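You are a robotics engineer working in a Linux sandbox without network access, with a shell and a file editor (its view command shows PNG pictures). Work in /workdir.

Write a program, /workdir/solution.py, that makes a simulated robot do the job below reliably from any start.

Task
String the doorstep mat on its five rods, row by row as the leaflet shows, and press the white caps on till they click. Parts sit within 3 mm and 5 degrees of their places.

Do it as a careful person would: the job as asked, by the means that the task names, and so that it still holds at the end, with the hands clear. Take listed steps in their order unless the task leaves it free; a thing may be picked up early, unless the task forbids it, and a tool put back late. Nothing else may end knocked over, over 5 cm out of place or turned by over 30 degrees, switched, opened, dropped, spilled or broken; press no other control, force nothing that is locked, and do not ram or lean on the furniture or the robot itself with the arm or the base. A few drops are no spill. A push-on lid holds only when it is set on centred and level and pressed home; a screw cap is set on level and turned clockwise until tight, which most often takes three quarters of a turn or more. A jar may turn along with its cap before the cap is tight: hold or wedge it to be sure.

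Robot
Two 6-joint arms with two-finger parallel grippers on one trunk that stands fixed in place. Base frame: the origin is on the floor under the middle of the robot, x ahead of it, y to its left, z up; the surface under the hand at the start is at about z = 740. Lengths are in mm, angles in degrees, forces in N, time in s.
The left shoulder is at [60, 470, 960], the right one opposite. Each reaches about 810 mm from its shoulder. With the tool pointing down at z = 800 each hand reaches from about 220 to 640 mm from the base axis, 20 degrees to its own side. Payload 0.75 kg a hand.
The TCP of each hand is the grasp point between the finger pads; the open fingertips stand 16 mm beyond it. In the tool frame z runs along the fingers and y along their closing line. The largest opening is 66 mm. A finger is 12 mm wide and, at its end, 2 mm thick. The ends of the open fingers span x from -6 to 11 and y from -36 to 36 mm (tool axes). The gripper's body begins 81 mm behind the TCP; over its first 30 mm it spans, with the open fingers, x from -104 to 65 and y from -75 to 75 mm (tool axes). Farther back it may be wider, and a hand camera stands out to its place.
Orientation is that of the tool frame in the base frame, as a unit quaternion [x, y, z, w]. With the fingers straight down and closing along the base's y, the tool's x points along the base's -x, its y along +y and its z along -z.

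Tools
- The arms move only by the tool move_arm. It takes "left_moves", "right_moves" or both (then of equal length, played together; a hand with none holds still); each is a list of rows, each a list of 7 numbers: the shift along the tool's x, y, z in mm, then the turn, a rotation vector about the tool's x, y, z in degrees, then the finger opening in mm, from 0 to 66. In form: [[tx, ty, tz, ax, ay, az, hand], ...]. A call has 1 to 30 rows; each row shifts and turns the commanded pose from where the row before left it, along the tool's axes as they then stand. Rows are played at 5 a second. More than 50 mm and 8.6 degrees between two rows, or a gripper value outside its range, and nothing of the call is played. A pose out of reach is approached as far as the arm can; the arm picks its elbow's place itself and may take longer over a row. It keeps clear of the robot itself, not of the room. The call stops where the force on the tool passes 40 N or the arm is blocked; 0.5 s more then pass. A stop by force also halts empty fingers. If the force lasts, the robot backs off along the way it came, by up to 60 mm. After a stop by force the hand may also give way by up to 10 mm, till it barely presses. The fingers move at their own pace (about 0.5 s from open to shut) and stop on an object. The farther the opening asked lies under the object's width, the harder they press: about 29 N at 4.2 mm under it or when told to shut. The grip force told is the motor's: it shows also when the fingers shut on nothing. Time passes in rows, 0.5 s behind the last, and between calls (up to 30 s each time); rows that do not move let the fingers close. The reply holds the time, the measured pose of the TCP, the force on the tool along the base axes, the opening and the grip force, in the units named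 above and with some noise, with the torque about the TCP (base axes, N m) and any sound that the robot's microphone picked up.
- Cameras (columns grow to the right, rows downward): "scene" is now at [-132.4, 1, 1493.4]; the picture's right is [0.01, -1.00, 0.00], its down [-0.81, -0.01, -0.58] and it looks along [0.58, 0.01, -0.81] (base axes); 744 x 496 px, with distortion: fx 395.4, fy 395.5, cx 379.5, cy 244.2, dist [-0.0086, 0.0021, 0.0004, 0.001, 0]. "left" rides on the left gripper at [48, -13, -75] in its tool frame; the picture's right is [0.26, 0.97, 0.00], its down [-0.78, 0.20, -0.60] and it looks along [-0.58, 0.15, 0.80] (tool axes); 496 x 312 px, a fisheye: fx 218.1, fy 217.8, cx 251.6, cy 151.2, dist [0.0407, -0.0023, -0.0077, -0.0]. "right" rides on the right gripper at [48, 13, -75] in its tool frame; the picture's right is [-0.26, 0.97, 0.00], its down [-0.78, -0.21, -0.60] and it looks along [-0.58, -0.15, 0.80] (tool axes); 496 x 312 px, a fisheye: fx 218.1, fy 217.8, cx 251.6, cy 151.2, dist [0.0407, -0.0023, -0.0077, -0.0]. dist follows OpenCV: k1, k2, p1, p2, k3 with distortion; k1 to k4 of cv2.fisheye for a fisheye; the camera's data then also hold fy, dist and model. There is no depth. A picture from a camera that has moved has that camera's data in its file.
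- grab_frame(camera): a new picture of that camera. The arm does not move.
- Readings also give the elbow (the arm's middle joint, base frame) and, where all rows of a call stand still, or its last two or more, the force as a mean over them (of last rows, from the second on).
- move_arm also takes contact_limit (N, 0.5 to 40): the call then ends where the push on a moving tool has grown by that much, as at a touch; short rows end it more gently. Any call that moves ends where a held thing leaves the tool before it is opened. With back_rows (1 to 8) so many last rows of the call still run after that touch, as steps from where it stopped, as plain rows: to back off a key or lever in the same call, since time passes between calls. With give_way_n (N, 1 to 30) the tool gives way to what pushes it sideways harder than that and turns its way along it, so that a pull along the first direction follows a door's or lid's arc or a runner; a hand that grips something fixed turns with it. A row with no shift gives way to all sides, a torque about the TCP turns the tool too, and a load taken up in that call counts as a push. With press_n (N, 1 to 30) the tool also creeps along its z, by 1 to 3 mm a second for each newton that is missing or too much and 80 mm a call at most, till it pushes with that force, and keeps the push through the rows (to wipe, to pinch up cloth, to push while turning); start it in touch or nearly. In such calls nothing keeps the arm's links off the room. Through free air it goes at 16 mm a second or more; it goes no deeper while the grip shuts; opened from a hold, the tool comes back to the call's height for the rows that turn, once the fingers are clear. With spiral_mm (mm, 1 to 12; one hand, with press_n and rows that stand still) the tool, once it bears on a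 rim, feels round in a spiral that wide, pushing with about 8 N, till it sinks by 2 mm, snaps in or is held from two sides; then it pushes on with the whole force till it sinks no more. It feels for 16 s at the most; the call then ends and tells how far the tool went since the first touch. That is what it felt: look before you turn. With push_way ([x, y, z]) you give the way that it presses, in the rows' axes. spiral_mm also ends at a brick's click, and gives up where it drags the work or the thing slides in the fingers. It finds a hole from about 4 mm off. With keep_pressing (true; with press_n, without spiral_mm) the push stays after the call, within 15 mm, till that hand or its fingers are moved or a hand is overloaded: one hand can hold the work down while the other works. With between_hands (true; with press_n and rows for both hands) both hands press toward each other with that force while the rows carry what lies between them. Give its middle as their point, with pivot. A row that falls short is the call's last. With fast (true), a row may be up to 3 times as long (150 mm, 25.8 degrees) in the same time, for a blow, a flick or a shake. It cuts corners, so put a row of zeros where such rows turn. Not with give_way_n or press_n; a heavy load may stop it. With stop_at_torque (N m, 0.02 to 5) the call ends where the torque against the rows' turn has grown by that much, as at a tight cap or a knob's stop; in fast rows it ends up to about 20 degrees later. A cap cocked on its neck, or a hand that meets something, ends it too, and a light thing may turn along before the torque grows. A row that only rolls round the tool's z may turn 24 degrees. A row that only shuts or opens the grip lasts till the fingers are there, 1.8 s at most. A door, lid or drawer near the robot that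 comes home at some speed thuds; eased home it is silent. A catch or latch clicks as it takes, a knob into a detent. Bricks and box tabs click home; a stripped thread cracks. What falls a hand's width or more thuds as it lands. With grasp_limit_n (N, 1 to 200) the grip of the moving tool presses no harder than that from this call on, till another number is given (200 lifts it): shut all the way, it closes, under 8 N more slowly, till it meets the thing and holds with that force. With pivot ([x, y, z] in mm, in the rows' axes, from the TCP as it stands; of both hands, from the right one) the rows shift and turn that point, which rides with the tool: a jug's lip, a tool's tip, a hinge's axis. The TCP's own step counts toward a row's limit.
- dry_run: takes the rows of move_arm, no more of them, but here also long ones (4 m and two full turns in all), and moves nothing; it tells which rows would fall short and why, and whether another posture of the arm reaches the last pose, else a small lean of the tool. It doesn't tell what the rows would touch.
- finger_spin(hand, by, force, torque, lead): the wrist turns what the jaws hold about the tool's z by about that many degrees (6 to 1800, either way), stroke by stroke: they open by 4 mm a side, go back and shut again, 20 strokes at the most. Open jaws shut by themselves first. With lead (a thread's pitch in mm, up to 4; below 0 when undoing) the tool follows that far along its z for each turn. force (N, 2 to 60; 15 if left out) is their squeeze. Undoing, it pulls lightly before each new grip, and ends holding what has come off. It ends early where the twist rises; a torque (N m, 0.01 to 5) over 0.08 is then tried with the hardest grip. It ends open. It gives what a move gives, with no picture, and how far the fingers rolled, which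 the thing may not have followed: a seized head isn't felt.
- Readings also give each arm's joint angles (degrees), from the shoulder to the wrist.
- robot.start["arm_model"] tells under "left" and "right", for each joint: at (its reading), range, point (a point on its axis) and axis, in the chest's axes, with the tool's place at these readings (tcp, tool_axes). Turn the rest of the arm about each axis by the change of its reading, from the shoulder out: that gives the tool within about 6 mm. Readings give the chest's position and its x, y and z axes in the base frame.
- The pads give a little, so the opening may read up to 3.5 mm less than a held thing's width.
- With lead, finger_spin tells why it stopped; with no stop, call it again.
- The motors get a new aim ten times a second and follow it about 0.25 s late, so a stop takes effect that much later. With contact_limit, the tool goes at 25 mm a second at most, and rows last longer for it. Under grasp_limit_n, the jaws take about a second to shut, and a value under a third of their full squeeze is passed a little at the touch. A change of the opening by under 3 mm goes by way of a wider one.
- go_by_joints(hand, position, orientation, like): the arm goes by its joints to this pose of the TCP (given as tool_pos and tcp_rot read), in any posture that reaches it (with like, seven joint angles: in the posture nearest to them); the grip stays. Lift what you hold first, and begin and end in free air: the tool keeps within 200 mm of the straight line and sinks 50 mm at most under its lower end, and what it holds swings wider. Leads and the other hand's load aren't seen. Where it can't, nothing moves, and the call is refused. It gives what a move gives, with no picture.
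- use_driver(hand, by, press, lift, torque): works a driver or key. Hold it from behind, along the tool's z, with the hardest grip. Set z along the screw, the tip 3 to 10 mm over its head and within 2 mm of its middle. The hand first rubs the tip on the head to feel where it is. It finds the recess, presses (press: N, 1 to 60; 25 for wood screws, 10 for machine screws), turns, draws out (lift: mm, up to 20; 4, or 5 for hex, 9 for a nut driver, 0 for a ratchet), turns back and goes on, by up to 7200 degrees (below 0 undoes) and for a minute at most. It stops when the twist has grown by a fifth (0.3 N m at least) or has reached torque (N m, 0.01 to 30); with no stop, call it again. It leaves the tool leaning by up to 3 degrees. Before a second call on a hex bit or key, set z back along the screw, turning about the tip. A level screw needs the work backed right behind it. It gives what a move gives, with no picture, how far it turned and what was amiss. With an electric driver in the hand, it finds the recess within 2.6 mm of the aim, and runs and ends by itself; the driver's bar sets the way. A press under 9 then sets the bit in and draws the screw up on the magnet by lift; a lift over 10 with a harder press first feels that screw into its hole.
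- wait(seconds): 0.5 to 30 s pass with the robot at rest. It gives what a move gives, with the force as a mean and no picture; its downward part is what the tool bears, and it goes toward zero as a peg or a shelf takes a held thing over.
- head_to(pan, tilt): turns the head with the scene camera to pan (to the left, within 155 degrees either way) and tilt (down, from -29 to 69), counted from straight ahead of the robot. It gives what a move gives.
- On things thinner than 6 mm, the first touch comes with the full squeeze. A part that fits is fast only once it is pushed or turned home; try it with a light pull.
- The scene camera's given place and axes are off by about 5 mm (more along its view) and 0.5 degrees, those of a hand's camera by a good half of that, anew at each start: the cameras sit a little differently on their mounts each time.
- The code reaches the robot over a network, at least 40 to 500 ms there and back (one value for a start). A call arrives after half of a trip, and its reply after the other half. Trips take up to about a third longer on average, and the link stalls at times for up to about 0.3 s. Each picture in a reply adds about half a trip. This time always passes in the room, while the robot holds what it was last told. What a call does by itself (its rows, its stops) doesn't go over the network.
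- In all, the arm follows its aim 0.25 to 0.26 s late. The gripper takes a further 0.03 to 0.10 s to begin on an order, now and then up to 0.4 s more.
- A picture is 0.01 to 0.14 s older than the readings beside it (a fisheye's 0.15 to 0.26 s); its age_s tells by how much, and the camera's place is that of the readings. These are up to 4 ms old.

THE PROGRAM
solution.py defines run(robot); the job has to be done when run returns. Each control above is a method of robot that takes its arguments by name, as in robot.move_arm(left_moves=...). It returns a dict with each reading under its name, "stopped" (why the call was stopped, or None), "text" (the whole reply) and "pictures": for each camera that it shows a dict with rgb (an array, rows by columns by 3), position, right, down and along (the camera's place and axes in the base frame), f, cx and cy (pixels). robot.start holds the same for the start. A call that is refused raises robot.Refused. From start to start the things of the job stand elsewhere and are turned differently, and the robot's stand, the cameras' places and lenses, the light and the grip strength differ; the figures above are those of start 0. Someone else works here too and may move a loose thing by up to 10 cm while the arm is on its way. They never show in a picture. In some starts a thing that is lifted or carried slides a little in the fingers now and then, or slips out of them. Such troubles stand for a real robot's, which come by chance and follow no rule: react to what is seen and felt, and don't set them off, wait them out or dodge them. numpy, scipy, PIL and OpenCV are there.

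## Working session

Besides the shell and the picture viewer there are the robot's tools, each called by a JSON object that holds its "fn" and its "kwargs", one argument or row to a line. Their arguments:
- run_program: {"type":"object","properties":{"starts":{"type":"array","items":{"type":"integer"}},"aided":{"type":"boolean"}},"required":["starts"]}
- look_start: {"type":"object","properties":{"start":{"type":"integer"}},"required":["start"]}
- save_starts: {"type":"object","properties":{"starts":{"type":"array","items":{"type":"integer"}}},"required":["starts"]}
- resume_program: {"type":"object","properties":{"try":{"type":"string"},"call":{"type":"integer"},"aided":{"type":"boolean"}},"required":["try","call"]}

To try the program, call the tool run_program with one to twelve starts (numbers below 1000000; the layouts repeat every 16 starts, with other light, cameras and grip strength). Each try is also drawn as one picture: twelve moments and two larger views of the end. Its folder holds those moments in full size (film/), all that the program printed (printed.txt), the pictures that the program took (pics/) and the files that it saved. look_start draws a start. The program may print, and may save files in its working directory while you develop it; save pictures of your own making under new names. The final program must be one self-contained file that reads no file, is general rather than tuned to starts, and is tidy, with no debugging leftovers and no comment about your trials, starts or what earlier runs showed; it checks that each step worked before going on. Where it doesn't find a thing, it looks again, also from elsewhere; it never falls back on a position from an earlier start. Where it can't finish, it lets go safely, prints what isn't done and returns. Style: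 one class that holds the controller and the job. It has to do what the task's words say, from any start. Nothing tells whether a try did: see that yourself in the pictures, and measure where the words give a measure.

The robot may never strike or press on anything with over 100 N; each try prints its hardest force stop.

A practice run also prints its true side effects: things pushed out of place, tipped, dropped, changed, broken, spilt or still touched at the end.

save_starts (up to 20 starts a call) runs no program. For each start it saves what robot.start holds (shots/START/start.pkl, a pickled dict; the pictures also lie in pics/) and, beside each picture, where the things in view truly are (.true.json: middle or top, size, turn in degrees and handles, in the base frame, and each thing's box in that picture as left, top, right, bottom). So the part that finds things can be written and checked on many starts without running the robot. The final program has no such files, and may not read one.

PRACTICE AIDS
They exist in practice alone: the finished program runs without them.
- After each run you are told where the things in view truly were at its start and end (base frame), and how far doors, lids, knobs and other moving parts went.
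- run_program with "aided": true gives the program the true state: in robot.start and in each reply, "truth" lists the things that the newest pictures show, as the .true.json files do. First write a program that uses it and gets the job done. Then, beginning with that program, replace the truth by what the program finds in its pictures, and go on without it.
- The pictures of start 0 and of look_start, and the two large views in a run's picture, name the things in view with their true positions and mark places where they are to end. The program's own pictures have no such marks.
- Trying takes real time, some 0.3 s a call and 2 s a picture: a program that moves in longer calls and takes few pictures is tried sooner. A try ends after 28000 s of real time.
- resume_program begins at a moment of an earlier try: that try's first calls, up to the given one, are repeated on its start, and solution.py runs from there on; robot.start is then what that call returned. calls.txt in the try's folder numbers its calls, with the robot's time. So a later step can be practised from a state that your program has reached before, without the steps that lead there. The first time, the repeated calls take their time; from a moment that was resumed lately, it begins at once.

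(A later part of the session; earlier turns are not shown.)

```bash
cd /workdir/dev; cat src/4_find.py
```

```text
# ---------------------------------------------------------------- finding parts by their colours

CELL = 2.5
PLAN_LEVEL = 763.0


def ramp(values, zero, one):
    return np.clip((values - zero) / (one - zero), 0, 1)


def level_grid(xs, ys, z):
    return np.stack(np.meshgrid(xs, ys, [z]), axis=-1)[:, :, 0].astype(float)


def wood_tint(views, points):
    """The logarithm of the colour that a camera gives to these points of the wooden board."""
    colours = [sample(view.smooth, project(view, points))[visible(view, points, 5)] for view in views]
    logs = np.log(np.vstack(colours) + 4)
    return np.median(logs - logs.mean(1, keepdims=True), axis=0)


def colour_maps(image, tint, window):
    """How well each pixel fits each colour; dark and light are judged within a window."""
    red, green, blue = np.moveaxis(np.log(image + 4) - np.float32(tint), -1, 0)
    light = (red + green + blue) / 3
    light -= cv2.medianBlur((light * 44).astype(np.uint8), window) / 44
    warm, lime = red - green, green - blue
    grey = ramp(lime, -0.08, -0.2) * ramp(warm, 0.1, 0) * ramp(warm, -0.45, -0.35)
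    dark = ramp(light, -0.7, -1.2) * ramp(abs(warm), 0.45, 0.3)
    return {'red': ramp(warm - np.maximum(lime, 0) / 2, 0.25, 0.45),
            'yellow': ramp(lime, 0.12, 0.3) * ramp(abs(warm - lime / 10), 0.3, 0.2) * ramp(light + 2 * lime, 0, 0.3),
            'green': ramp(warm, -0.4, -0.5),
            'black': np.maximum(grey * ramp(light, -0.05, -0.3), dark),
            'white': grey * ramp(light, 0, 0.2),
            'grey': grey}


def stencil(shape, yaw):
    """Weights that reward a part's colour on its footprint and punish it all around."""
    half = int((shape.length / 2 + 26) / CELL)
    cells = np.arange(-half, half + 1) * CELL
    local = carry(turn('z', -yaw), level_grid(cells, cells, 0))[..., :2]
    local[..., 0] = np.maximum(abs(local[..., 0]) - (shape.length - shape.width) / 2, 0)
    beyond = norm(local, axis=-1) - shape.width / 2
    inner, outer = ramp(beyond, 1, -5), ramp(abs(beyond - 16), 9, 3)
    return (inner / inner.sum() - outer / outer.sum()).astype(np.float32)


def colour_peaks(plan, grid, shape, count):
    """The likeliest upright poses of a part in a plan view of its colour, with their scores."""
    yaws = [0] if shape.round else np.arange(0, 180, 1000 / shape.length)
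    scores = np.array([cv2.filter2D(plan, -1, stencil(shape, yaw),
                                    borderType=cv2.BORDER_CONSTANT) for yaw in yaws])
    best = scores.max(0)
    peaks = np.argwhere((best == ndimage.maximum_filter(best, 9)) & (best > 0.2))
    peaks = sorted(map(tuple, peaks), key=lambda peak: -best[peak])[:count]
    return [(best[peak], shift(*grid[peak]) @ turn('z', yaws[scores[:, peak[0], peak[1]].argmax()]))
            for peak in peaks]


def find_jig(view):
    """The jig's pose: of the green bars in the view, the one with the leaflet standing behind it."""
    grid = level_grid(np.arange(300, 900, CELL), np.arange(-600, 600, CELL), JIG_TOP - 4)
    plan = colour_maps(sample(view.smooth, project(view, grid)), view.owner.tint, 41)['green']
    grey = colour_maps(view.smooth, view.owner.tint, 41)['grey']
    paper = level_grid(np.arange(-200, 201, 10), [-108], -16)
    best = Record(score=0.3, pose=None)
    for score, pose in colour_peaks(plan * visible(view, grid), grid, SHAPES['edge strip'], 6):
        pose = shift(z=4) @ pose
        on_paper, before_paper = (sample(grey, project(view, carry(pose, paper + ahead * Y))).mean()
                                  for ahead in (0, 45))
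        if score * (on_paper - before_paper / 2) > best.score:
            best = Record(score=score * (on_paper - before_paper / 2), pose=pose)
    return None if best.pose is None else fit_pose([view], JIG, best.pose, firmness([5, 5, 0.1, 0.1, 0.1, 3])).pose


def spine(part):
    """Points along the middle of a part."""
    half = (part.shape.length - part.shape.width) / 2
    return carry(part.pose, np.outer(np.linspace(-half, half, 1 + int(half / 4)), X))


def core(part):
    """Points throughout a part, short of its surface."""
    return (spine(part)[:, None] + np.array(box(*[(-6, 0, 6)] * 3)) @ part.pose[:3, :3].T).reshape(-1, 3)


def gap(part, other, axes=2):
    """The clear distance between two parts, seen from above or, with three axes, in space."""
    apart = cdist(spine(part)[:, :axes], spine(other)[:, :axes]).min()
    return apart - (part.shape.width + other.shape.width) / 2


def colour_share(view, shape, pose):
    """How much of a part's colour the view shows where the part would be, and how much around it."""
    if view.colours is None:
        view.colours = colour_maps(view.smooth, view.owner.tint, 199 if view.on_hand else 61)
    plan = view.colours['grey' if shape.colour == 'white' else shape.colour]
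    inner = core(Record(shape=shape, pose=pose))
    outer = shape.skin[::3] * (1 + 14 / np.ptp(shape.corners, axis=0))
    outer = carry(pose, outer[~screened(shape, carry(inv(pose), view.eye), outer, 2)])
    shares = []
    for points in (inner, outer):
        points = points[visible(view, points, 4)]
        shares.append(sample(plan, project(view, points)[None]).mean() if len(points) else 0.0)
    return shares


def hole_fit(view, shape, pose):
    """From -1 to 1, how well the end that a cap turns to the view shows a hole or none, as it should."""
    facing = unit(carry(inv(pose), view.eye))[2]
    points = carry(pose, np.array([circle(radius, np.sign(facing) * shape.height / 2) for radius in (1, 2.2, 6.3)]))
    if abs(facing) < 0.35 or not visible(view, points).all():
        return 0
    light = np.log(sample(view.smooth, project(view, points))[..., 0] + 4)
    return np.sign(facing) * (1 - 2 * ramp(np.percentile(light[2], 30) - light[:2].min(), 0.05, 0.17))


def leaning_poses(shape, pose, eye, maps):
    """How a bar that the eye sees at this level pose may instead lean on the things around it."""
    sight = eye - pose[:3, 3]
    pitches = np.outer(np.degrees(np.arcsin(np.arange(-68, 69, 4) / shape.length)), np.cross(Z, pose[:3, 0]))
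    for higher in (0, 12):
        poses = [nudge(pose, np.r_[sight * higher / sight[2], pitch]) for pitch in pitches]
        poses = [shift(z=-clearance(maps[:1], carry(pitched, shape.skin))[0]) @ pitched for pitched in poses]
        lowest = min(poses, key=lambda dropped: dropped[2, 3])
        if abs(lowest[2, 0]) * shape.length > 14 and lowest[2, 3] < JIG_TOP + 20:
            yield lowest


def measure_loose(views, shape, places, bench, effort=0):
    """The pose of a part that lies near one of these places; with more effort, less usual poses are tried."""
    def settled(start, steady):
        depths = inset(BOARD, bench.jig, carry(start, shape.corners))
        start = rested(shape, start, bench.jig, 9 if steady else 2)
        steady = steady and (depths.min() > 3 or depths.max() < -3)
        rise, tilt = (1.5, 12) if not steady else (0.7, 0.5) if abs(start[2, 0]) < 0.01 else (4, 4)
        fit = fit_pose(views, shape, start, firmness([8, 8, rise, tilt, tilt, 12]))
        fit.share, around = np.mean([colour_share(view, shape, fit.pose) for view in views], axis=0)
        fit.upright = steady and fit.pose[2, 2] > 0.99
        unsupported = max(hover(shape, fit.pose, bench.jig, -4), -hover(shape, fit.pose, bench.jig, 4))
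        blocked = clearance(bench.maps, spine(Record(shape=shape, pose=fit.pose)))[0] < 0
        fit.merit = fit.evidence + 15 * (fit.share - around) - np.clip(unsupported, 1, 6)
        fit.merit += 2 * steady + fit.upright / 2 - 4 * blocked
        fit.ends_known = True
        if shape.colour == 'white':
            holes = sum(hole_fit(view, shape, pose) for view, pose in zip(views, fit.seen))
            fit.merit, fit.ends_known = fit.merit + 1.5 * holes, holes > 0.5
        return fit

    stances = [np.eye(4)]
    if not shape.round:
        stances = [shift(slide) @ turn('x', roll) for slide in ((0, -12, 12) if effort else [0]) for roll in (0, 90)]
    elif effort:
        stances += [turn('z', yaw) @ turn('x', 90) for yaw in range(0, 360, 30)]
        stances += [turn('x', 180)] * (shape.colour == 'white')
    starts = [place @ stance for place in places for stance in stances]
    if not shape.round:
        starts += [pose for start in starts for pose in leaning_poses(shape, start, views[0].eye, bench.maps)]
    fits = [settled(start, True) for start in starts]
    random = np.random.default_rng(0)
    for _ in range(2 * effort):
        fits = sorted(fits, key=lambda fit: -fit.merit)[:3]
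        if fits[0].upright and min(fits[0].scores) > 0.62:
            break
        for fit, size in product(fits[:], (0.3, 0.3, 0.5, 0.5, 1, 1, 1, 1)):
            step = size * random.normal(size=6) * ([4, 4, 4, 40, 40, 0] if shape.round else [10, 6, 6, 25, 8, 8])
            fits.append(settled(fit.pose @ nudge(np.eye(4), step), False))
        place = levelled(fits[0].pose)
        fits += [settled(shift(*random.normal(size=2) * (3 if shape.round else 9)) @ place @ stance, True)
                 for stance in 3 * stances[:2] + stances]
    return max(fits, key=lambda fit: fit.merit)


def in_sight(view, bench, points):
    """Which points the view shows steeply enough, and behind neither the leaflet nor the mat."""
    clear = visible(view, points, 3) & (unit(view.eye - points)[..., 2] > 0.4)
    for body in (LEAFLET, solid(box((-176, 176), (-14, 14), (-16, bench.mat_height + 2)))):
        clear &= ~screened(body, carry(inv(bench.jig), view.eye), carry(inv(bench.jig), points), 2)
    return clear


def table_spots(jig):
    """Points all over the table, wherever a loose part can lie."""
    spots = level_grid(range(-540, 541, 60), range(-240, 241, 60), PLAN_LEVEL - JIG_TOP).reshape(-1, 3)
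    beside, before, between = abs(spots[:, 0]) > 212, spots[:, 1] > 0, spots[:, 1] == -60
    return carry(jig, spots[beside | before | between])


def likely_places(view, bench, shape, grid, count):
    """Where on a level grid the view shows a part's colour in its shape, with a score for each place."""
    plan = colour_maps(sample(view.smooth, project(view, grid)), view.owner.tint, 41)[shape.colour]
    on_table = inset(TABLE, bench.jig, grid) > (-10 if shape.colour in ('white', 'yellow') else 8)
    return colour_peaks(plan * (on_table & in_sight(view, bench, grid)), grid, shape, count)


def find_parts(view, bench, kinds):
    """The loose parts of these kinds that a view shows, each with a score; some may overlap."""
    corners = carry(bench.jig, np.array(box(*TABLE.T, [0])))
    grid = level_grid(*(np.arange(corners[:, i].min() - 20, corners[:, i].max(), CELL) for i in (0, 1)), PLAN_LEVEL)
    found = []
    for kind in kinds:
        for score, place in likely_places(view, bench, SHAPES[kind], grid, 12):
            fit = measure_loose([view], SHAPES[kind], [place], bench)
            found.append(Record(kind=kind, shape=SHAPES[kind], pose=fit.pose, score=score * fit.scores[0] ** 2))
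    return found


def measure_again(views, bench, part):
    """The pose of a part that was seen before, from views at close range."""
    x, y = part.pose[:2, 3]
    span = np.arange(-70 - part.shape.length / 2, 70 + part.shape.length / 2, CELL)
    places = [levelled(part.pose)]
    for view in views:
        peaks = likely_places(view, bench, part.shape, level_grid(x + span, y + span, PLAN_LEVEL), 3)
        places += [place for _, place in peaks if norm(place[:2, 3] - (x, y)) < (18 if part.shape.round else 40)]
    return measure_loose(views, part.shape, places, bench, len(views))


def rough_errors(arm, views, parts):
    """The arm's errors, roughly: those that put the parts on their own colours in all its views."""
    free = np.r_[np.arange(6), 12, 13, 14]
    tests = []
    for view in views:
        maps = colour_maps(view.smooth, arm.tint, 99)
        for colour in ('red', 'yellow', 'green', 'black'):
            points = np.vstack([spine(part)[::3] for part in parts if part.shape.colour == colour] + [view.eye + Z])
            points = points[visible(view, points, 8) & (norm(points - view.eye, axis=1) < 450)]
            if len(points):
                plan = cv2.GaussianBlur(maps[colour], (0, 0), 5) - cv2.GaussianBlur(maps[colour], (0, 0), 20)
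                pixels, motion = project(view, points), []
                for change in np.eye(len(arm.error))[free]:
                    moved = Record(**vars(view))
                    moved.pose = true_camera(view, arm.error + change)
                    moved.eye = moved.pose[:3, 3]
                    motion.append(project(moved, points) - pixels)
                tests.append((plan * (3 if colour == 'yellow' else 1), pixels, np.array(motion)))
    random = np.random.default_rng(0)
    guesses = random.normal(size=(20000, len(free))) * arm.spread[free]
    for _ in range(12):
        scores = sum(sample(plan, pixels + np.tensordot(guesses, motion, 1)).sum(1) for plan, pixels, motion in tests)
        scores -= 0.1 * ((guesses / arm.spread[free]) ** 2).sum(1)
        best = guesses[np.argsort(-scores)[:100]]
        guesses = random.choice(best, 3000)
        guesses += random.multivariate_normal(np.zeros(len(free)), np.cov(best.T) / 2, len(guesses))
    error = arm.error.copy()
    error[free] += best.mean(0)
    return error


def measure_gripped(view, shape, hold, *more_views):
    """The pose of a part between the view's fingers, where it may have sunk or swung from the given hold."""
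    pinch = view.tool @ shift(2, 0, 8) @ turn('y', heading(-view.tool[2, [2, 0]]))
    expected = view.tool @ hold

    def slide_of(pose):
        return step_between(np.eye(4), inv(pinch) @ pose @ inv(expected) @ pinch)

    def settled(pose, aside, down, swing, spread=3):
        start = pinch @ shift(aside, 0, down) @ turn('y', swing) @ inv(pinch) @ pose
        between = pinch @ nudge(np.eye(4), slide_of(start) * [1, 0, 1, 0, 1, 0]) @ inv(pinch) @ expected
        at_pinch = np.eye(6)
        at_pinch[:3, 3:] = np.radians(np.cross(np.eye(3), pinch[:3, 3] - start[:3, 3])).T
        firm = firmness([0.8 if shape.round else spread, 0.7, spread, 0.7, 2 * spread, 0.7], pinch)
        fit = fit_pose([view, *more_views], shape, between, at_pinch.T @ firm @ at_pinch, start)
        slide = slide_of(fit.pose)
        fit.merit = fit.evidence - np.log1p(norm(slide) ** 2 / 9) / 2 - min(abs(slide[0]), 5) * shape.round
        return fit

    def improved(best):
        sight = carry(inv(pinch), view.eye)[[0, 2]]
        for _ in range(4):
            fits = [settled(best.pose, *near * unit(sight), swing) for near, swing in product((-4, 0, 4), (-5, 0, 5))]
            if max(fit.merit for fit in fits) < best.merit + 0.5:
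                break
            best = max(fits, key=lambda fit: fit.merit)
        return best

    first = settled(expected, 0, 0, 0, 1.5)
    if first.scores[0] > 0.55 and norm(slide_of(first.pose)) < 2:
        return first
    fits = [improved(first)]
    if fits[0].scores[0] < 0.68:
        far = [settled(expected, *slide) for slide in product((-6, 0, 6), (-6, 0, 6, 13), range(-32, 33, 8))]
        fits += [improved(fit) for fit in sorted(far, key=lambda fit: -fit.merit)[:3]]
    return max(fits, key=lambda fit: fit.merit + 0.5 * (fit is fits[0]))
```

```bash
cd /workdir/dev; cat src/5_space.py src/6_plan.py
```

```text
# ---------------------------------------------------------------- room to move

# The left hand behind its fingers: slide, motor, wrist, top block, camera stalk and camera.
HAND_BODIES = [box((-18, 18), (-76, 76), (-98, -73)) + box((-33, 31), (-30, 30), [-98]),
               box((-39, 14), (-21, 21), (-134, -86)),
               np.vstack([circle(43, -134), circle(38, -215)]),
               box((-109, -39), (-26, 26), (-137, -113)) + box([-101], (-26, 26), [-96]),
               box((18, 46), (-18, -6), (-91, -82)),
               box((43, 63), (-23, -5), [-81]) + box([53], (-23, -5), (-91, -71))]
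FOREARM_BODIES = [box((-26, 26), (-48, 48), (-100, 20)), box((-24, 24), (-35, 35), (-300, -100))]
HAND, FOREARM = (np.vstack([skin(body) for body in bodies]) for bodies in (HAND_BODIES, FOREARM_BODIES))
FINGER = skin(fingers(0)[0].corners, 5)

# The tops of the robot's stand and of its shoulders.
ROBOT_BODIES = [np.array(box((-200, 182), (-650, 650), [840])), *(circle(85, 1000) + [60, y, 0] for y in (470, -470))]

# Grades of room: how far the hand stays beside and above everything else.
MARGINS = np.array([(0, 1), (2, 1.5), (4, 2), (6, 3), (10, 4), (18, 22)])
SNUG, FREE = 3, len(MARGINS)
MAP_CORNER, MAP_CELL, MAP_SIZE = np.array([-200, -1000]), 2, np.array([650, 1000])

# Turns of shoulder and elbow that raise the hand.
LIFTS = np.array([[0, -back, fold, 0, 0, 0] for back, fold in
                  [(2, 0), (5, 0), (10, 2), (16, 4), (23, 8), (20, 20), (32, 12), (36, 28), (46, 20)]])


def height_maps(jig, parts):
    """The heights of all that is on and around the table, grown by each of the margins."""
    fixtures = [box(*BOARD.T, [BOARD_TOP - JIG_TOP]), RAILS.corners, JIG.rim]
    fixtures += [circle(2.5, ROD_LENGTH) + place * X for place in ROD_PLACES]
    fixtures += [box((-212, 212), (-101 - 133 * up, 133 * up - 367), [271 * up - 22]) for up in np.linspace(0, 1, 35)]
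    blocks = [carry(jig, np.array(fixture)) for fixture in fixtures]
    blocks += [carry(part.pose, part.shape.corners) for part in parts]
    blocks += ROBOT_BODIES
    heights = np.full(MAP_SIZE[::-1], TABLE_TOP, np.float32)
    for block in sorted(blocks, key=lambda block: block[:, 2].max()):
        outline = cv2.convexHull(np.rint((block[:, :2] - MAP_CORNER) * 16 / MAP_CELL).astype(np.int32))
        cv2.fillConvexPoly(heights, outline, float(block[:, 2].max()), shift=4)
    maps = []
    for beside, above in MARGINS:
        disc = cv2.getStructuringElement(cv2.MORPH_ELLIPSE, (int(2 * beside / MAP_CELL) + 1,) * 2)
        maps.append(cv2.dilate(heights, disc).ravel() + float(above))
    return np.array(maps)


@lru_cache(maxsize=None)
def hand_points(side, opening):
    finger = FINGER + opening / 2 * Y
    return np.vstack([HAND * [1, side, 1], finger, finger * [1, -1, 1]])


@lru_cache(maxsize=None)
def hand_corners(side):
    points = hand_points(side, 36)
    return points[ConvexHull(points).vertices]


def clearance(maps, points):
    """How far the points could sink without losing each grade of room."""
    column, row = (np.clip((points[:, i] - MAP_CORNER[i]) / MAP_CELL + 0.5, 0, MAP_SIZE[i] - 1).astype(int)
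                   for i in (0, 1))
    return (points[:, 2] - maps.take(row * MAP_SIZE[0] + column, axis=1)).min(1)


def headroom(maps, arm, joints, opening, load=np.zeros((0, 3))):
    """The clearance of the arm and its load."""
    frames = arm_frames(arm, joints, arm.error)
    hand = np.vstack([hand_points(arm.side, round(opening)), load])
    return clearance(maps, np.vstack([carry(frames[3], FOREARM), carry(frames[5], hand)]))


def find_path(maps, arm, end):
    """Joint readings that lead the arm and its load up, across through free air and down to the end, or None."""
    def room(joints):
        return (headroom(maps, arm, joints, arm.opening or arm.width, arm.load) > -3).sum()

    def free(start, stop, grade):
        count = 4 + int(abs(stop - start) @ [1.2, 1.2, 0.9, 0.4, 0.4, 0.3])
        return all(room(start + (stop - start) * (i * 0.618 % 1)) >= grade for i in range(1, count))

    def ways_up(joints):
        return [lift for lift in LIFTS if room(joints + lift) == FREE and free(joints, joints + lift, room(joints) - 1)]

    for up, down in sorted(product(ways_up(arm.joints), ways_up(end)), key=lambda pair: np.abs(pair).sum()):
        path = np.clip([arm.joints + up, end + down, end], *JOINT_RANGE)
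        if free(*path[:2], FREE):
            return path
    return None


# ---------------------------------------------------------------- choosing grasps

ROOM_COST = np.array([np.inf, 18, 9, 3.5, 1, 0, 0])
REGRASP_COST = 4
HOVER = 26
RELEASE = 12
LEAST_BITE = 4.5


def twins(shape):
    """The turns that leave a part as it was."""
    flips = [0] if shape.colour == 'white' else [0, 180]
    return [turn('x', flip) @ turn('z', spin) for flip in flips for spin in range(0, 360, 15 if shape.round else 180)]


@lru_cache(maxsize=None)
def grasps(kind):
    """The ways to hold a part: the tool's pose in its frame, the width and depth gripped, and the risk."""
    shape, ways = SHAPES[kind], []
    if shape.round:
        leans = range(-180, 180, 10) if shape.colour == 'white' else range(-90, 90, 10)
        for lean, across, (depth, risk) in product(leans, (-3, 0, 3), [(5, 0), (9, 0.3), (12, 0.8), (15, 2)]):
            ways.append(Record(tool=pointing(0, lean) @ shift(-2.5 - across, 0, -depth), width=shape.width,
                               bite=np.inf, cost=risk + abs(across) / 8))
    else:
        for (roll, width, height), lean, offset, (depth, risk) in product(
                [(0, shape.width, shape.height), (90, shape.height, shape.width)],
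                (-20, 0, 15, 25, 35, 43, 50), (-20, 0, 10, 20, 40), [(23, 0), (17, 0.5), (12, 2.5), (8, 6)]):
            tip = carry(pointing(0, lean), FINGER)[:, 2].min()
            ways.append(Record(tool=turn('x', roll) @ shift(-offset, 0, height / 2 - depth - tip) @ pointing(0, lean),
                               width=width, bite=depth, cost=risk + offset ** 2 * shape.length / 65000))
    return ways


def site(purpose, shape, ground, options):
    """Where a hand meets a part. Each option is the part's pose, a turn of the tool on the spot and a risk."""
    poses, spins, costs = (np.array(column) for column in zip(*options))
    alike = np.array(twins(shape))
    return Record(purpose=purpose, poses=(poses[:, None] @ alike).reshape(-1, 4, 4), costs=costs.repeat(len(alike)),
                  spins=Rotation.from_rotvec(spins, degrees=True).as_matrix().repeat(len(alike), axis=0),
                  ground=ground, swings=())


def pick_site(part):
    """A bar may also be taken aslant or askew: kept between the fingertips, it turns their way as they close."""
    pose = part.pose @ turn('z', heading(part.pose[2, :2]) if part.shape.round else 0)
    options = [(pose, np.zeros(3), 0)]
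    for angle in () if part.shape.round else (-24, -17, -12, -5, 5, 12, 17, 24):
        for axis, risk in ((pose[:3, 0], 0.2), (Z, part.shape.length / 500)):
            centring = shift(*np.cross(np.radians(axis * angle), 13 * Z))
            options.append((centring @ pose, axis * angle, risk * abs(angle)))
    return site('pick', part.shape, carry(pose, part.shape.corners)[:, 2].min(), options)


def rest_site(shape, pose, jig):
    """A bar may also be let go tilted, to fall on its side."""
    tilts = [0, -37, 37] if not shape.round and abs(pose[2, 2]) < 0.5 else [0]
    options = [(shift(z=3) @ rested(shape, pose @ turn('x', tilt), jig), np.zeros(3), abs(tilt) / 5)
               for tilt in tilts]
    return site('rest', shape, BOARD_TOP, options)


def rod_site(slot, grade=SNUG):
    """The part with its underside at the tips of its rods, to go down them with this grade of room."""
    place = site('rods', slot.shape, JIG_TOP, [(shift(z=slot.depth) @ slot.pose, np.zeros(3), 0)])
    place.depth, place.grade, place.swings = slot.depth, grade, (-8, 8) if slot.shape.round else ()
    return place


def appraise(arm, ways, place):
    """For all grasps and options: the tool's pose, the cost to the arm, and a lower bound of the whole cost."""
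    held = np.array([way.tool for way in ways])
    lean = np.degrees(np.arccos(np.clip(-held[:, :3, 2] @ (place.spins @ place.poses[:, :3, :3])[:, 2].T, -1, 1)))
    way, option = fit = np.nonzero(lean < (95 if place.purpose == 'rods' else 58))
    tools, costs = np.zeros((*lean.shape, 4, 4)), np.full((2, *lean.shape), np.inf)
    poses = place.poses[option] @ held[way]
    poses[:, :3, :3] = place.spins[option] @ poses[:, :3, :3]
    lowest = (poses[:, 2, :3] @ hand_corners(arm.side).T).min(1) + poses[:, 2, 3] - place.ground
    tools[fit] = poses
    strains = [strain(arm, poses), strain(arm, shift(z=HOVER) @ poses)]
    strains += [np.minimum(strain(arm, shift(z=HOVER) @ poses @ turn('y', swing)), 10) for swing in place.swings]
    costs[0][fit] = place.costs[option] + (lean[fit] / 45) ** 2 + sum(strains) / 2
    if place.purpose == 'pick':
        steepest = np.array([(grasp.bite - LEAST_BITE) / grasp.width for grasp in ways])
        costs[0][fit] += np.where(abs(poses[:, 2, 1]) > steepest[way], np.inf, 0)
    costs[1][fit] = costs[0][fit] + ROOM_COST[np.searchsorted(MARGINS[:, 1], lowest)]
    return tools, *costs


def best_stance(maps, arm, way, place, tools, costs, bounds):
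    """The best of a site's options for one grasp, now also judged by the room it leaves."""
    best = Record(cost=np.inf)
    for option in np.argsort(bounds)[:8]:
        for spare in (24, 12, 36, 8) if place.purpose == 'pick' else (RELEASE,):
            if bounds[option] + 0.3 >= best.cost:
                return best
            sink = headroom(maps, arm, solve_joints(arm, tools[option]), way.width + spare)
            cost, depth = costs[option] + ROOM_COST[(sink > 0).sum()], 0
            if place.purpose == 'rods':
                depths = np.linspace(0, min(sink[place.grade], place.depth), 9)
                within = np.isfinite(strain(arm, np.array([shift(z=-down) @ tools[option] for down in depths])))
                depth = depths[within.cumprod().sum() - 1]
                short = max(0, 1 - depth / min(28, place.depth - 1))
                fall = place.depth - depth
                cost += (fall / 28) ** 2 + 16 * ramp(fall, 82, 98) + (60 * short if short < 0.56 else np.inf)
            if cost < best.cost:
                best = Record(cost=cost, tool=tools[option], pose=place.poses[option], depth=depth,
                              opening=way.width + spare)
    return best


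def best_move(arms, ways, source, target, maps_before, maps_after, effort):
    """The best arm and grasp for taking a part from one site to another; its cost is infinite if there is none."""
    choices, best = [], Record(cost=np.inf)
    for arm in arms:
        for way, *ends in zip(ways, *appraise(arm, ways, source), *appraise(arm, ways, target)):
            choices.append((way.cost + ends[2].min() + ends[5].min(), arm, way, ends))
    for rank, (bound, arm, way, ends) in enumerate(sorted(choices, key=lambda choice: choice[0])):
        if bound + 0.5 >= best.cost or rank > (effort if best.cost < 20 else 4 * effort):
            break
        give = best_stance(maps_after, arm, way, target, *ends[3:])
        if way.cost + ends[2].min() + give.cost < best.cost:
            take = best_stance(maps_before, arm, way, source, *ends[:3])
            cost = way.cost + take.cost + give.cost
            if cost < best.cost:
                best = Record(cost=cost, arm=arm, way=way, take=take, give=give, target=target)
    return best


def free_spots(shape, jig, others, roll):
    """The best poses on the board before the jig for laying a part down, each with its risk."""
    taken, spots = np.vstack([spine(other) for other in others] + [jig[:3, 3]]), []
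    yaws = range(0, 180, 30) if not shape.round else range(0, 360, 45) if roll else [0]
    for x, y, yaw in product(range(-360, 361, 40), range(110, 231, 40), yaws):
        pose = jig @ shift(x, y) @ turn('z', yaw) @ turn('x', roll)
        line = spine(Record(shape=shape, pose=pose))
        room = min(norm(line[:, None, :2] - taken[:, :2], axis=-1).min() - 24, inset(BOARD, jig, line).min(),
                   carry(inv(jig), line)[:, 1].min() - 60)
        if room > 18:
            spots.append(Record(pose=rested(shape, pose, jig), risk=40 / room, aside=abs(x) / 100))
    return sorted(spots, key=lambda spot: spot.risk + spot.aside)[:12 + 8 * len(yaws)]


def plan_move(arms, jig, part, slot, others):
    """The next move of a part toward its slot: straight there, or to a spot where it can be gripped anew."""
    before, after = height_maps(jig, others + [part]), height_maps(jig, others)
    source, goal, ways = pick_site(part), rod_site(slot), grasps(part.kind)
    best = best_move(arms, ways, source, goal, before, after, 80)
    if best.cost < 16:
        return best

    def bounds(place):
        return np.array([appraise(arm, ways, place)[2] for arm in arms]) + [[way.cost / 2] for way in ways]

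    first, last = bounds(source).min(2), bounds(goal).min(2)
    rolls = [0] if part.shape.round and part.pose[2, 2] > 0.5 else [0, 90]
    spots = [spot for roll in rolls for spot in free_spots(part.shape, jig, others, roll)]
    for spot in spots:
        spot.shape, spot.site = part.shape, rest_site(part.shape, spot.pose, jig)
        here = bounds(spot.site)
        spot.bound = spot.risk + (first + here.min(2)).min() + (here[..., spot.site.costs == 0].min(2) + last).min()
    for rank, spot in enumerate(sorted(spots, key=lambda spot: spot.bound)):
        if spot.bound + REGRASP_COST >= best.cost or rank > (3 if best.cost < 30 else 25):
            break
        there = best_move(arms, ways, source, spot.site, before, after, 25)
        if there.cost < best.cost:
            onward = best_move(arms, ways, pick_site(spot), goal, height_maps(jig, others + [spot]), after, 25)
            there.cost += REGRASP_COST + spot.risk + onward.cost
            best = min(best, there, key=lambda move: move.cost)
    return best


def plan_removal(arms, jig, part, others):
    """A move that takes a part out of the way, to a free spot."""
    before, after = height_maps(jig, others + [part]), height_maps(jig, others)
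    spots = free_spots(part.shape, jig, others + [part], 90 * (abs(part.pose[2, 2]) < 0.5))
    source, ways = pick_site(part), grasps(part.kind)
    moves = [best_move(arms, ways, source, rest_site(part.shape, spot.pose, jig), before, after, 10)
             for spot in spots[::3]]
    return min(moves, key=lambda move: move.cost, default=Record(cost=np.inf))


def mat_slots(jig):
    """Where the parts belong, in the leaflet's order; depth is how far down the rods each one goes."""
    odd = [('black link', 120), ('black link', -40), ('spacer', -160)]
    even = [('spacer', 160), ('red link', 40), ('red link', -120)]
    rows = [odd, even, odd, even, [('edge strip', 0)], [('cap', place) for place in ROD_PLACES]]
    slots = []
    for number, (row, bottom) in enumerate(zip(rows, (0, 30, 60, 90, 120, 143)), 1):
        for kind, place in row:
            slots.append(Record(kind=kind, shape=SHAPES[kind], row=number, depth=ROD_LENGTH - bottom,
                                pose=jig @ shift(place, 0, bottom + SHAPES[kind].height / 2),
                                steps=0, served=False, clicked=False))
    return slots
```

```bash
cd /workdir/dev; sed -n 1,330p src/7_job.py
```

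```text
# ---------------------------------------------------------------- the job

# How far a joint's command leads its reading while it turns forward and while it turns backward.
LEAD_FORWARD = np.array([0.07, 0.5, 0.2, 0.1, 0.1, 0.1])
LEAD_BACKWARD = np.array([-0.07, -1.8, -0.2, -0.1, -0.1, -0.1])

# Poses of the left hand as x, y, z, yaw and lean; the right hand's are their mirror images.
PARK = (250, 520, 1050, 0, 0)
TOUR = [(350, 300, 980, -20, -20), (410, 240, 920, -50, -20), (370, 360, 880, -30, -10), (380, 220, 880, -30, -10),
        (280, 130, 930, 20, 0), (380, 150, 900, 70, 10), (400, 300, 900, 40, -15), (430, 130, 930, -10, 0),
        (390, 110, 880, -140, -20), (360, 260, 890, -90, 10), (420, 400, 920, -90, 30), (400, 530, 890, -130, 0),
        (430, 450, 920, -160, 15), (380, 300, 1000, -60, 15), (420, 150, 970, -30, 20), (480, 110, 990, -55, 30),
        (556, 180, 990, -90, 35), (520, 40, 990, -75, 40)]

# Where a part is tried on its rods, one after the other: along the gap between the fingers and across it.
PROBES = [(0, 0), (0, 0), (2, 0.5), (-2, -0.5), (0, 2), (0, -2), (4, 0), (-4, 0), (2.5, -2), (-2.5, 2)]

# How plainly a part has to show on its rods to count as strung.
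PRESENT = 0.72


def new_arm(name, side):
    """What is known of an arm before its readings: its build, no errors and an empty hand."""
    return Record(name=name, side=side, shoulder=shift(60, 470 * side, 960), error=NO_ERROR, spread=ARM_SPREAD,
                  signs=np.array([-side, 1, 1, -side, 1, -side]), lead=np.zeros(6), opening=66,
                  part=None, way=None, hold=None, load=np.zeros((0, 3)))


class Setback(Exception):
    """A step did not work."""


class MatJob:
    """Controls the robot and strings the mat."""

    def __init__(self, robot):
        self.robot = robot
        self.head = Record(name='scene', error=np.zeros(6), spread=HEAD_SPREAD)
        self.arms = [new_arm('left', 1), new_arm('right', -1)]
        self.note(robot.start)
        for arm in self.arms:
            arm.mount = inv(arm.read_tool) @ camera_pose(robot.start['pictures'][arm.name])
        self.jig, self.scene = None, None
        self.loose, self.filled, self.open = [], [], []
        self.false_finds, self.laid_at = [], []
        self.lost_at, self.unfound = None, 0

    # ------------------------------------------------------------ moving

    def note(self, reply):
        """Takes over the readings of a reply."""
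        self.reply = reply
        for arm in self.arms:
            arm.read_tool = shift(*reply[f'{arm.name}_tool_pos'])
            arm.read_tool[:3, :3] = Rotation.from_quat(reply[f'{arm.name}_tcp_rot']).as_matrix()
            arm.joints = sharpen(arm, np.delete(reply[f'{arm.name}_joint angles'], 2) * arm.signs, arm.read_tool)
            arm.width, arm.push = reply[f'{arm.name}_grip_width'], reply[f'{arm.name}_wrist_force'][2]

    def tool(self, arm):
        """Where the tool truly is."""
        return arm_frames(arm, arm.joints, arm.error)[-1]

    def follow(self, arm, path, pace=45, rest=0, **options):
        """Moves the arm through these joint readings, at so many mm a row, and rests for some rows."""
        aims, at = [arm.joints + arm.lead], arm.joints
        dev = (arm.name, arm.joints, arm.lead, pace, rest, arm.part is not None, path)  #D
        for joints in path:
            moving = abs(joints - at) > (LEAD_FORWARD - LEAD_BACKWARD) / 8
            lead = np.where(moving, np.where(joints > at, LEAD_FORWARD, LEAD_BACKWARD), arm.lead)
            if lead[1] != arm.lead[1] or (pace > 30 and len(aims) > 1):
                aims.append(at + lead)
            for count in range(1, 200):
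                leg = np.linspace(at, joints, count + 1) + lead
                steps = tool_steps(arm, leg)
                if norm(steps[:, :3], axis=1).max() < pace and norm(steps[:, 3:], axis=1).max() < 7.5:
                    break
            aims += list(leg[1:])
            at, arm.lead = joints, lead
        rows = [[*map(float, step), float(arm.opening)] for step in tool_steps(arm, aims + aims[-1:] * rest)]
        for first in range(0, len(rows), 30):
            self.note(self.robot.move_arm(**{f'{arm.name}_moves': rows[first:first + 30]}, **options))
            stopped = self.reply['stopped']
            if stopped:
                arm.lead = np.zeros(6)
                say('STOP', [line[:300] for line in self.reply['text'].split('\n') if 'row' in line])  #D
            if arm.part and arm.width < 14:
                kind = arm.part.kind
                self.set_hold(arm, None, None)
                raise Setback(f'the {kind} slipped out of the fingers')
            if stopped:
                raise Setback(f'the {arm.name} arm stopped: {stopped}')
        MOVES.append((*dev, arm.lead, arm.joints, arm.push))  #D

    def glide(self, arm, tool, pace=8, **options):
        """Moves the tool along a straight line."""
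        start = self.tool(arm)
        step = step_between(start, tool)
        count = 1 + int(norm(step[:3]) / max(15, pace))
        self.follow(arm, [np.clip(solve_joints(arm, nudge(start, step * (i + 1) / count)), *JOINT_RANGE)
                          for i in range(count)], pace, **options)
        say('    glide', step[:3], 'miss', step_between(tool, self.tool(arm)), 'F', np.array(self.reply[arm.name + '_wrist_force']), 'w', arm.width, 'q3', arm.joints[2])  #D

    def settle(self, arm, tool, tolerance):
        """Moves the tool to a pose and corrects it till it is within the tolerance or touches something."""
        for _ in range(5):
            self.glide(arm, tool, 5)
            miss = step_between(tool, self.tool(arm))
            if arm.push > 10 or norm(miss[:2]) < tolerance and abs(miss[2]) < 2.5 * tolerance:
                break

    def set_fingers(self, arm, opening):
        """Opens or shuts the fingers and waits till they stand still."""
        arm.opening = min(opening, 66)
        for rest in (3, 1, 1, 1):
            before = arm.width
            self.follow(arm, [], rest=rest)
            if min(abs(arm.width - before), abs(arm.width - arm.opening)) < 0.6:
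                break

    def maps(self):
        return height_maps(self.jig, self.loose + self.filled)

    def clear_above(self, arm, tool):
        """The nearest pose above this one in which the hand is free, as far as the arm reaches."""
        sink = headroom(self.maps(), arm, solve_joints(arm, tool), arm.opening or arm.width, arm.load)[-1]
        tools = np.array([shift(z=up) @ tool for up in np.linspace(0, np.clip(3 - sink, 0, 250), 12)])
        return tools[np.isfinite(strain(arm, tools[1:])).cumprod().sum()]

    def lift(self, arm, pace):
        """Takes the hand straight up till it is free."""
        for _ in range(4):
            above = self.clear_above(arm, self.tool(arm))
            if above[2, 3] < self.tool(arm)[2, 3] + 8:
                break
            self.glide(arm, above, pace)

    def travel(self, arm, tool):
        """Lifts the hand clear and takes it through free air to this pose."""
        self.lift(arm, 14)
        path = find_path(self.maps(), arm, solve_joints(arm, tool))
        if path is None:
            raise Setback(f'the {arm.name} arm has no free way')
        self.follow(arm, path, rest=2)
        say('    travel', tool[:3, 3], 'miss', step_between(tool, self.tool(arm)), 'w', arm.width)  #D

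    def station(self, arm, x, y, z, yaw, lean):
        return shift(x, y * arm.side, z) @ pointing(yaw * arm.side, lean)

    # ------------------------------------------------------------ looking

    def look(self, owner):
        return make_view(self.robot.grab_frame(camera=owner.name)['pictures'][owner.name], owner)

    def locate_jig(self):
        """Turns the head till it sees the rods."""
        for pan, tilt in [(0, 50), (0, 42), (15, 50), (-15, 50), (0, 58)]:
            self.robot.head_to(pan=pan, tilt=tilt)
            self.scene = self.look(self.head)
            self.head.tint = wood_tint([self.scene], level_grid(range(320, 640, 10), range(-300, 300, 10), BOARD_TOP))
            self.jig = find_jig(self.scene)
            if self.jig is not None:
                return
        raise Setback('the rods are not to be seen')

    def calibrate(self):
        """Shows the table to all cameras and works out where arms, rods and parts truly are."""
        for arm in self.arms:
            self.follow(arm, [solve_joints(arm, self.station(arm, *PARK))])
        self.locate_jig()
        self.open = mat_slots(self.jig)
        self.take_stock(self.scene, 0.3)
        views = [self.scene]
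        for arm in self.arms:
            own = []
            for stop in TOUR:
                self.follow(arm, [solve_joints(arm, self.station(arm, *stop))], rest=2)
                own.append(self.look(arm))
            self.follow(arm, [solve_joints(arm, self.station(arm, *PARK))])
            arm.tint = wood_tint(own, carry(self.jig, level_grid(range(-400, 401, 20), range(60, 240, 20), -30)))
            arm.error = rough_errors(arm, own[:8], self.loose)
            views += own
        marks = [part for part in self.loose
                 if inset(BOARD, self.jig, spine(part)).min() > 15 and part.pose[2, 2] > 0.9]
        for part in marks:
            part.expected = rested(part.shape, levelled(part.pose), self.jig)
            part.firm = firmness([30, 30, 0.05, 0.05, 0.05, 30])
        jig = Record(shape=JIG, pose=self.jig, expected=self.jig, firm=firmness([30, 30, 0.3, 0.02, 0.02, 30]))
        adjust(views, marks + [jig], [12, 10, 8, 8, 6, 6, 4, 4, 3, 2, 2, 2])
        self.jig, self.lost_at = jig.pose, jig.pose[:3, 3]
        self.open = mat_slots(self.jig)
        for view in views:
            self.take_stock(view, 0.3)
        say('jig', self.jig[:3, 3], 'parts', len(self.loose))  #D

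    def parts_of(self, kind):
        return [part for part in self.loose if part.kind == kind]

    def missing(self, kind):
        """How many parts of a kind are still needed but not known."""
        return max(0, sum(slot.kind == kind for slot in self.open) - len(self.parts_of(kind)))

    def patch(self, part):
        """The logarithm of the colour that the head sees at a part's place."""
        return np.log(sample(self.scene.smooth, project(self.scene, core(part))[None]) + 20).mean((0, 1))

    def forget(self, part):
        self.loose = [other for other in self.loose if other is not part]
        self.lost_at = part.pose[:3, 3]

    def others(self, part):
        return [other for other in self.loose + self.filled if other is not part]

    def bench(self, without=None):
        """What is known to stand on the table."""
        tops = [slot.pose[2, 3] + slot.shape.height / 2 - JIG_TOP for slot in self.filled]
        return Record(jig=self.jig, mat_height=max(tops, default=0), maps=height_maps(self.jig, self.others(without)))

    def take_stock(self, view, least, kinds=SHAPES):
        """Adds the parts that are missing and that the view shows with at least this score."""
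        found = find_parts(view, self.bench(), filter(self.missing, kinds))
        for part in found:
            part.score /= 3 ** sum(norm((part.pose - other.pose)[:2, 3]) < 10 for other in self.false_finds)
        for part in sorted(found, key=lambda part: -part.score):
            wanted = part.score > least and self.missing(part.kind)
            gaps = [gap(part, other, 3) for other in self.loose] + [gap(part, slot) for slot in self.filled]
            if wanted and min(gaps, default=0) > -8:
                part.patch, part.inspected = self.patch(part), False
                self.loose.append(part)
                say('  found', part.kind, part.pose[:3, 3], part.score, view.owner.name)  #D

    def park(self, arm):
        if norm(step_between(self.tool(arm), self.station(arm, *PARK))) > 30:
            self.travel(arm, self.station(arm, *PARK))

    def overlook(self):
        """Clears the head's view and takes a picture."""
        for arm in self.arms:
            self.park(arm)
        self.scene = self.look(self.head)

    def changed(self, part):
        return abs(self.patch(part) - part.patch).max() > 0.2

    def survey(self):
        """Forgets the parts and the false finds whose spots have changed in the head's view."""
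        self.overlook()
        say('  changes', np.sort([abs(self.patch(part) - part.patch).max() for part in self.loose] + [0])[-3:])  #D
        for part in filter(self.changed, self.loose):
            self.forget(part)
        self.false_finds = [part for part in self.false_finds if not self.changed(part)]

    def look_at(self, arm, point, distances, like, axis=None):
        """A picture of a point from the free pose most like the given one and, if need be, along an axis; or None."""
        tools = np.array([shift(*point) @ pointing(yaw, lean) @ shift(z=-distance)
                          for yaw, lean, distance in product(range(0, 360, 15), (-15, 5, 20, 35, 50), distances)])
        costs = strain(arm, tools) + 2 * unlike(tools, like) + norm(tools[:, :3, 3] - point, axis=1) / 30
        if axis is not None:
            costs += 20 * ramp(abs(unit((tools @ arm.mount)[:, :3, 3] - point) @ axis), 0.65, 0.25)
        maps, arm.opening = self.maps(), 66
        for tool in tools[np.argsort(costs)][:np.isfinite(costs).sum()]:
            if headroom(maps, arm, solve_joints(arm, tool), arm.opening)[-1] > 0:
                self.park(self.other(arm))
                self.travel(arm, tool)
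                return self.look(arm)
        return None

    def nearer_arm(self, point):
        """The arm on the point's side of the robot."""
        return self.arms[int(point[1] < 0)]

    def search(self, kinds):
        """Looks over the table with the hands' cameras, from where a part was lost, till none is missing."""
        unseen = table_spots(self.jig)
        unseen = unseen[np.argsort(norm(unseen - self.lost_at, axis=1))]
        while len(unseen) and any(map(self.missing, kinds)):
            point, unseen = unseen[0], unseen[1:]
            arm = self.nearer_arm(point)
            view = self.look_at(arm, point, (200, 250), pointing(heading(point - arm.shoulder[:3, 3]), -15))
            say('  search', point, view is not None, len(unseen))  #D
            if view:
                self.take_stock(view, 0.2)
                around = unseen[:, None, None] + level_grid((-30, 0, 30), (-30, 0, 30), 0)
                shown = in_sight(view, self.bench(), around).mean((1, 2)) > 0.7
                unseen = unseen[~shown | (norm(unseen - view.eye, axis=1) > 400)]

    def restock(self, slot):
        """Looks for parts that have gone missing, the harder the more the slot needs them."""
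        self.take_stock(self.scene, 0.2)
        if sum(map(self.missing, SHAPES)) > self.unfound:
            self.search(SHAPES)
        if not self.parts_of(slot.kind):
            self.take_stock(self.scene, 0.06, [slot.kind])
        if not self.parts_of(slot.kind):
            self.false_finds = []
            self.search([slot.kind])
        self.unfound = sum(map(self.missing, SHAPES))

    def inspect(self, part):
        """Measures a part from close by, and from other sides too unless it plainly stands upright.

        Of a cap, one end has to be seen, to tell where its hole is.
        """
        planned, views, axis = part.move.cost < np.inf, [], None
        arm = part.move.arm if planned else self.nearer_arm(part.pose[:3, 3])
        like = part.move.take.tool if planned else pointing(0, 0)
        for swing in (0, 80, -80):
            view = self.look_at(arm, part.pose[:3, 3], (70, 110, 160, 210), turn('z', swing) @ like, axis)
            if not view:
                break
            views.append(view)
            fit = measure_again(views, self.bench(without=part), part)
            say('  inspect', part.kind, fit.pose[:3, 3], step_between(part.pose, fit.pose)[:3], 'up', fit.pose[2, 2], np.array(fit.scores), fit.share, fit.ends_known)  #D
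            KEEP.append((len(CALLS) - 1, part.kind, fit.pose))  #D
            if fit.share < 0.1 and min(fit.scores) < 0.55:
                break
            axis = None if fit.ends_known else fit.pose[:3, 2]
            views_needed = 3 if not fit.ends_known else 1 if fit.upright else 2
            colour_bonus = (fit.share - 0.6) * (len(views) - 1) / 8 if part.shape.round else 0
            if len(views) >= views_needed and np.mean(fit.scores) + colour_bonus > 0.68 - 0.08 * len(views):
                moved = norm(fit.pose[:2, 3] - part.pose[:2, 3]) > 4
                part.pose, part.inspected = fit.pose, True
                if moved and part.kind == 'edge strip':
                    self.check_ends(part)
                part.patch = self.patch(part)
                return
        self.forget(part)
        self.false_finds.append(part)
        raise Setback(f'the {part.kind} is not where it was seen')

    def check_ends(self, strip):
```

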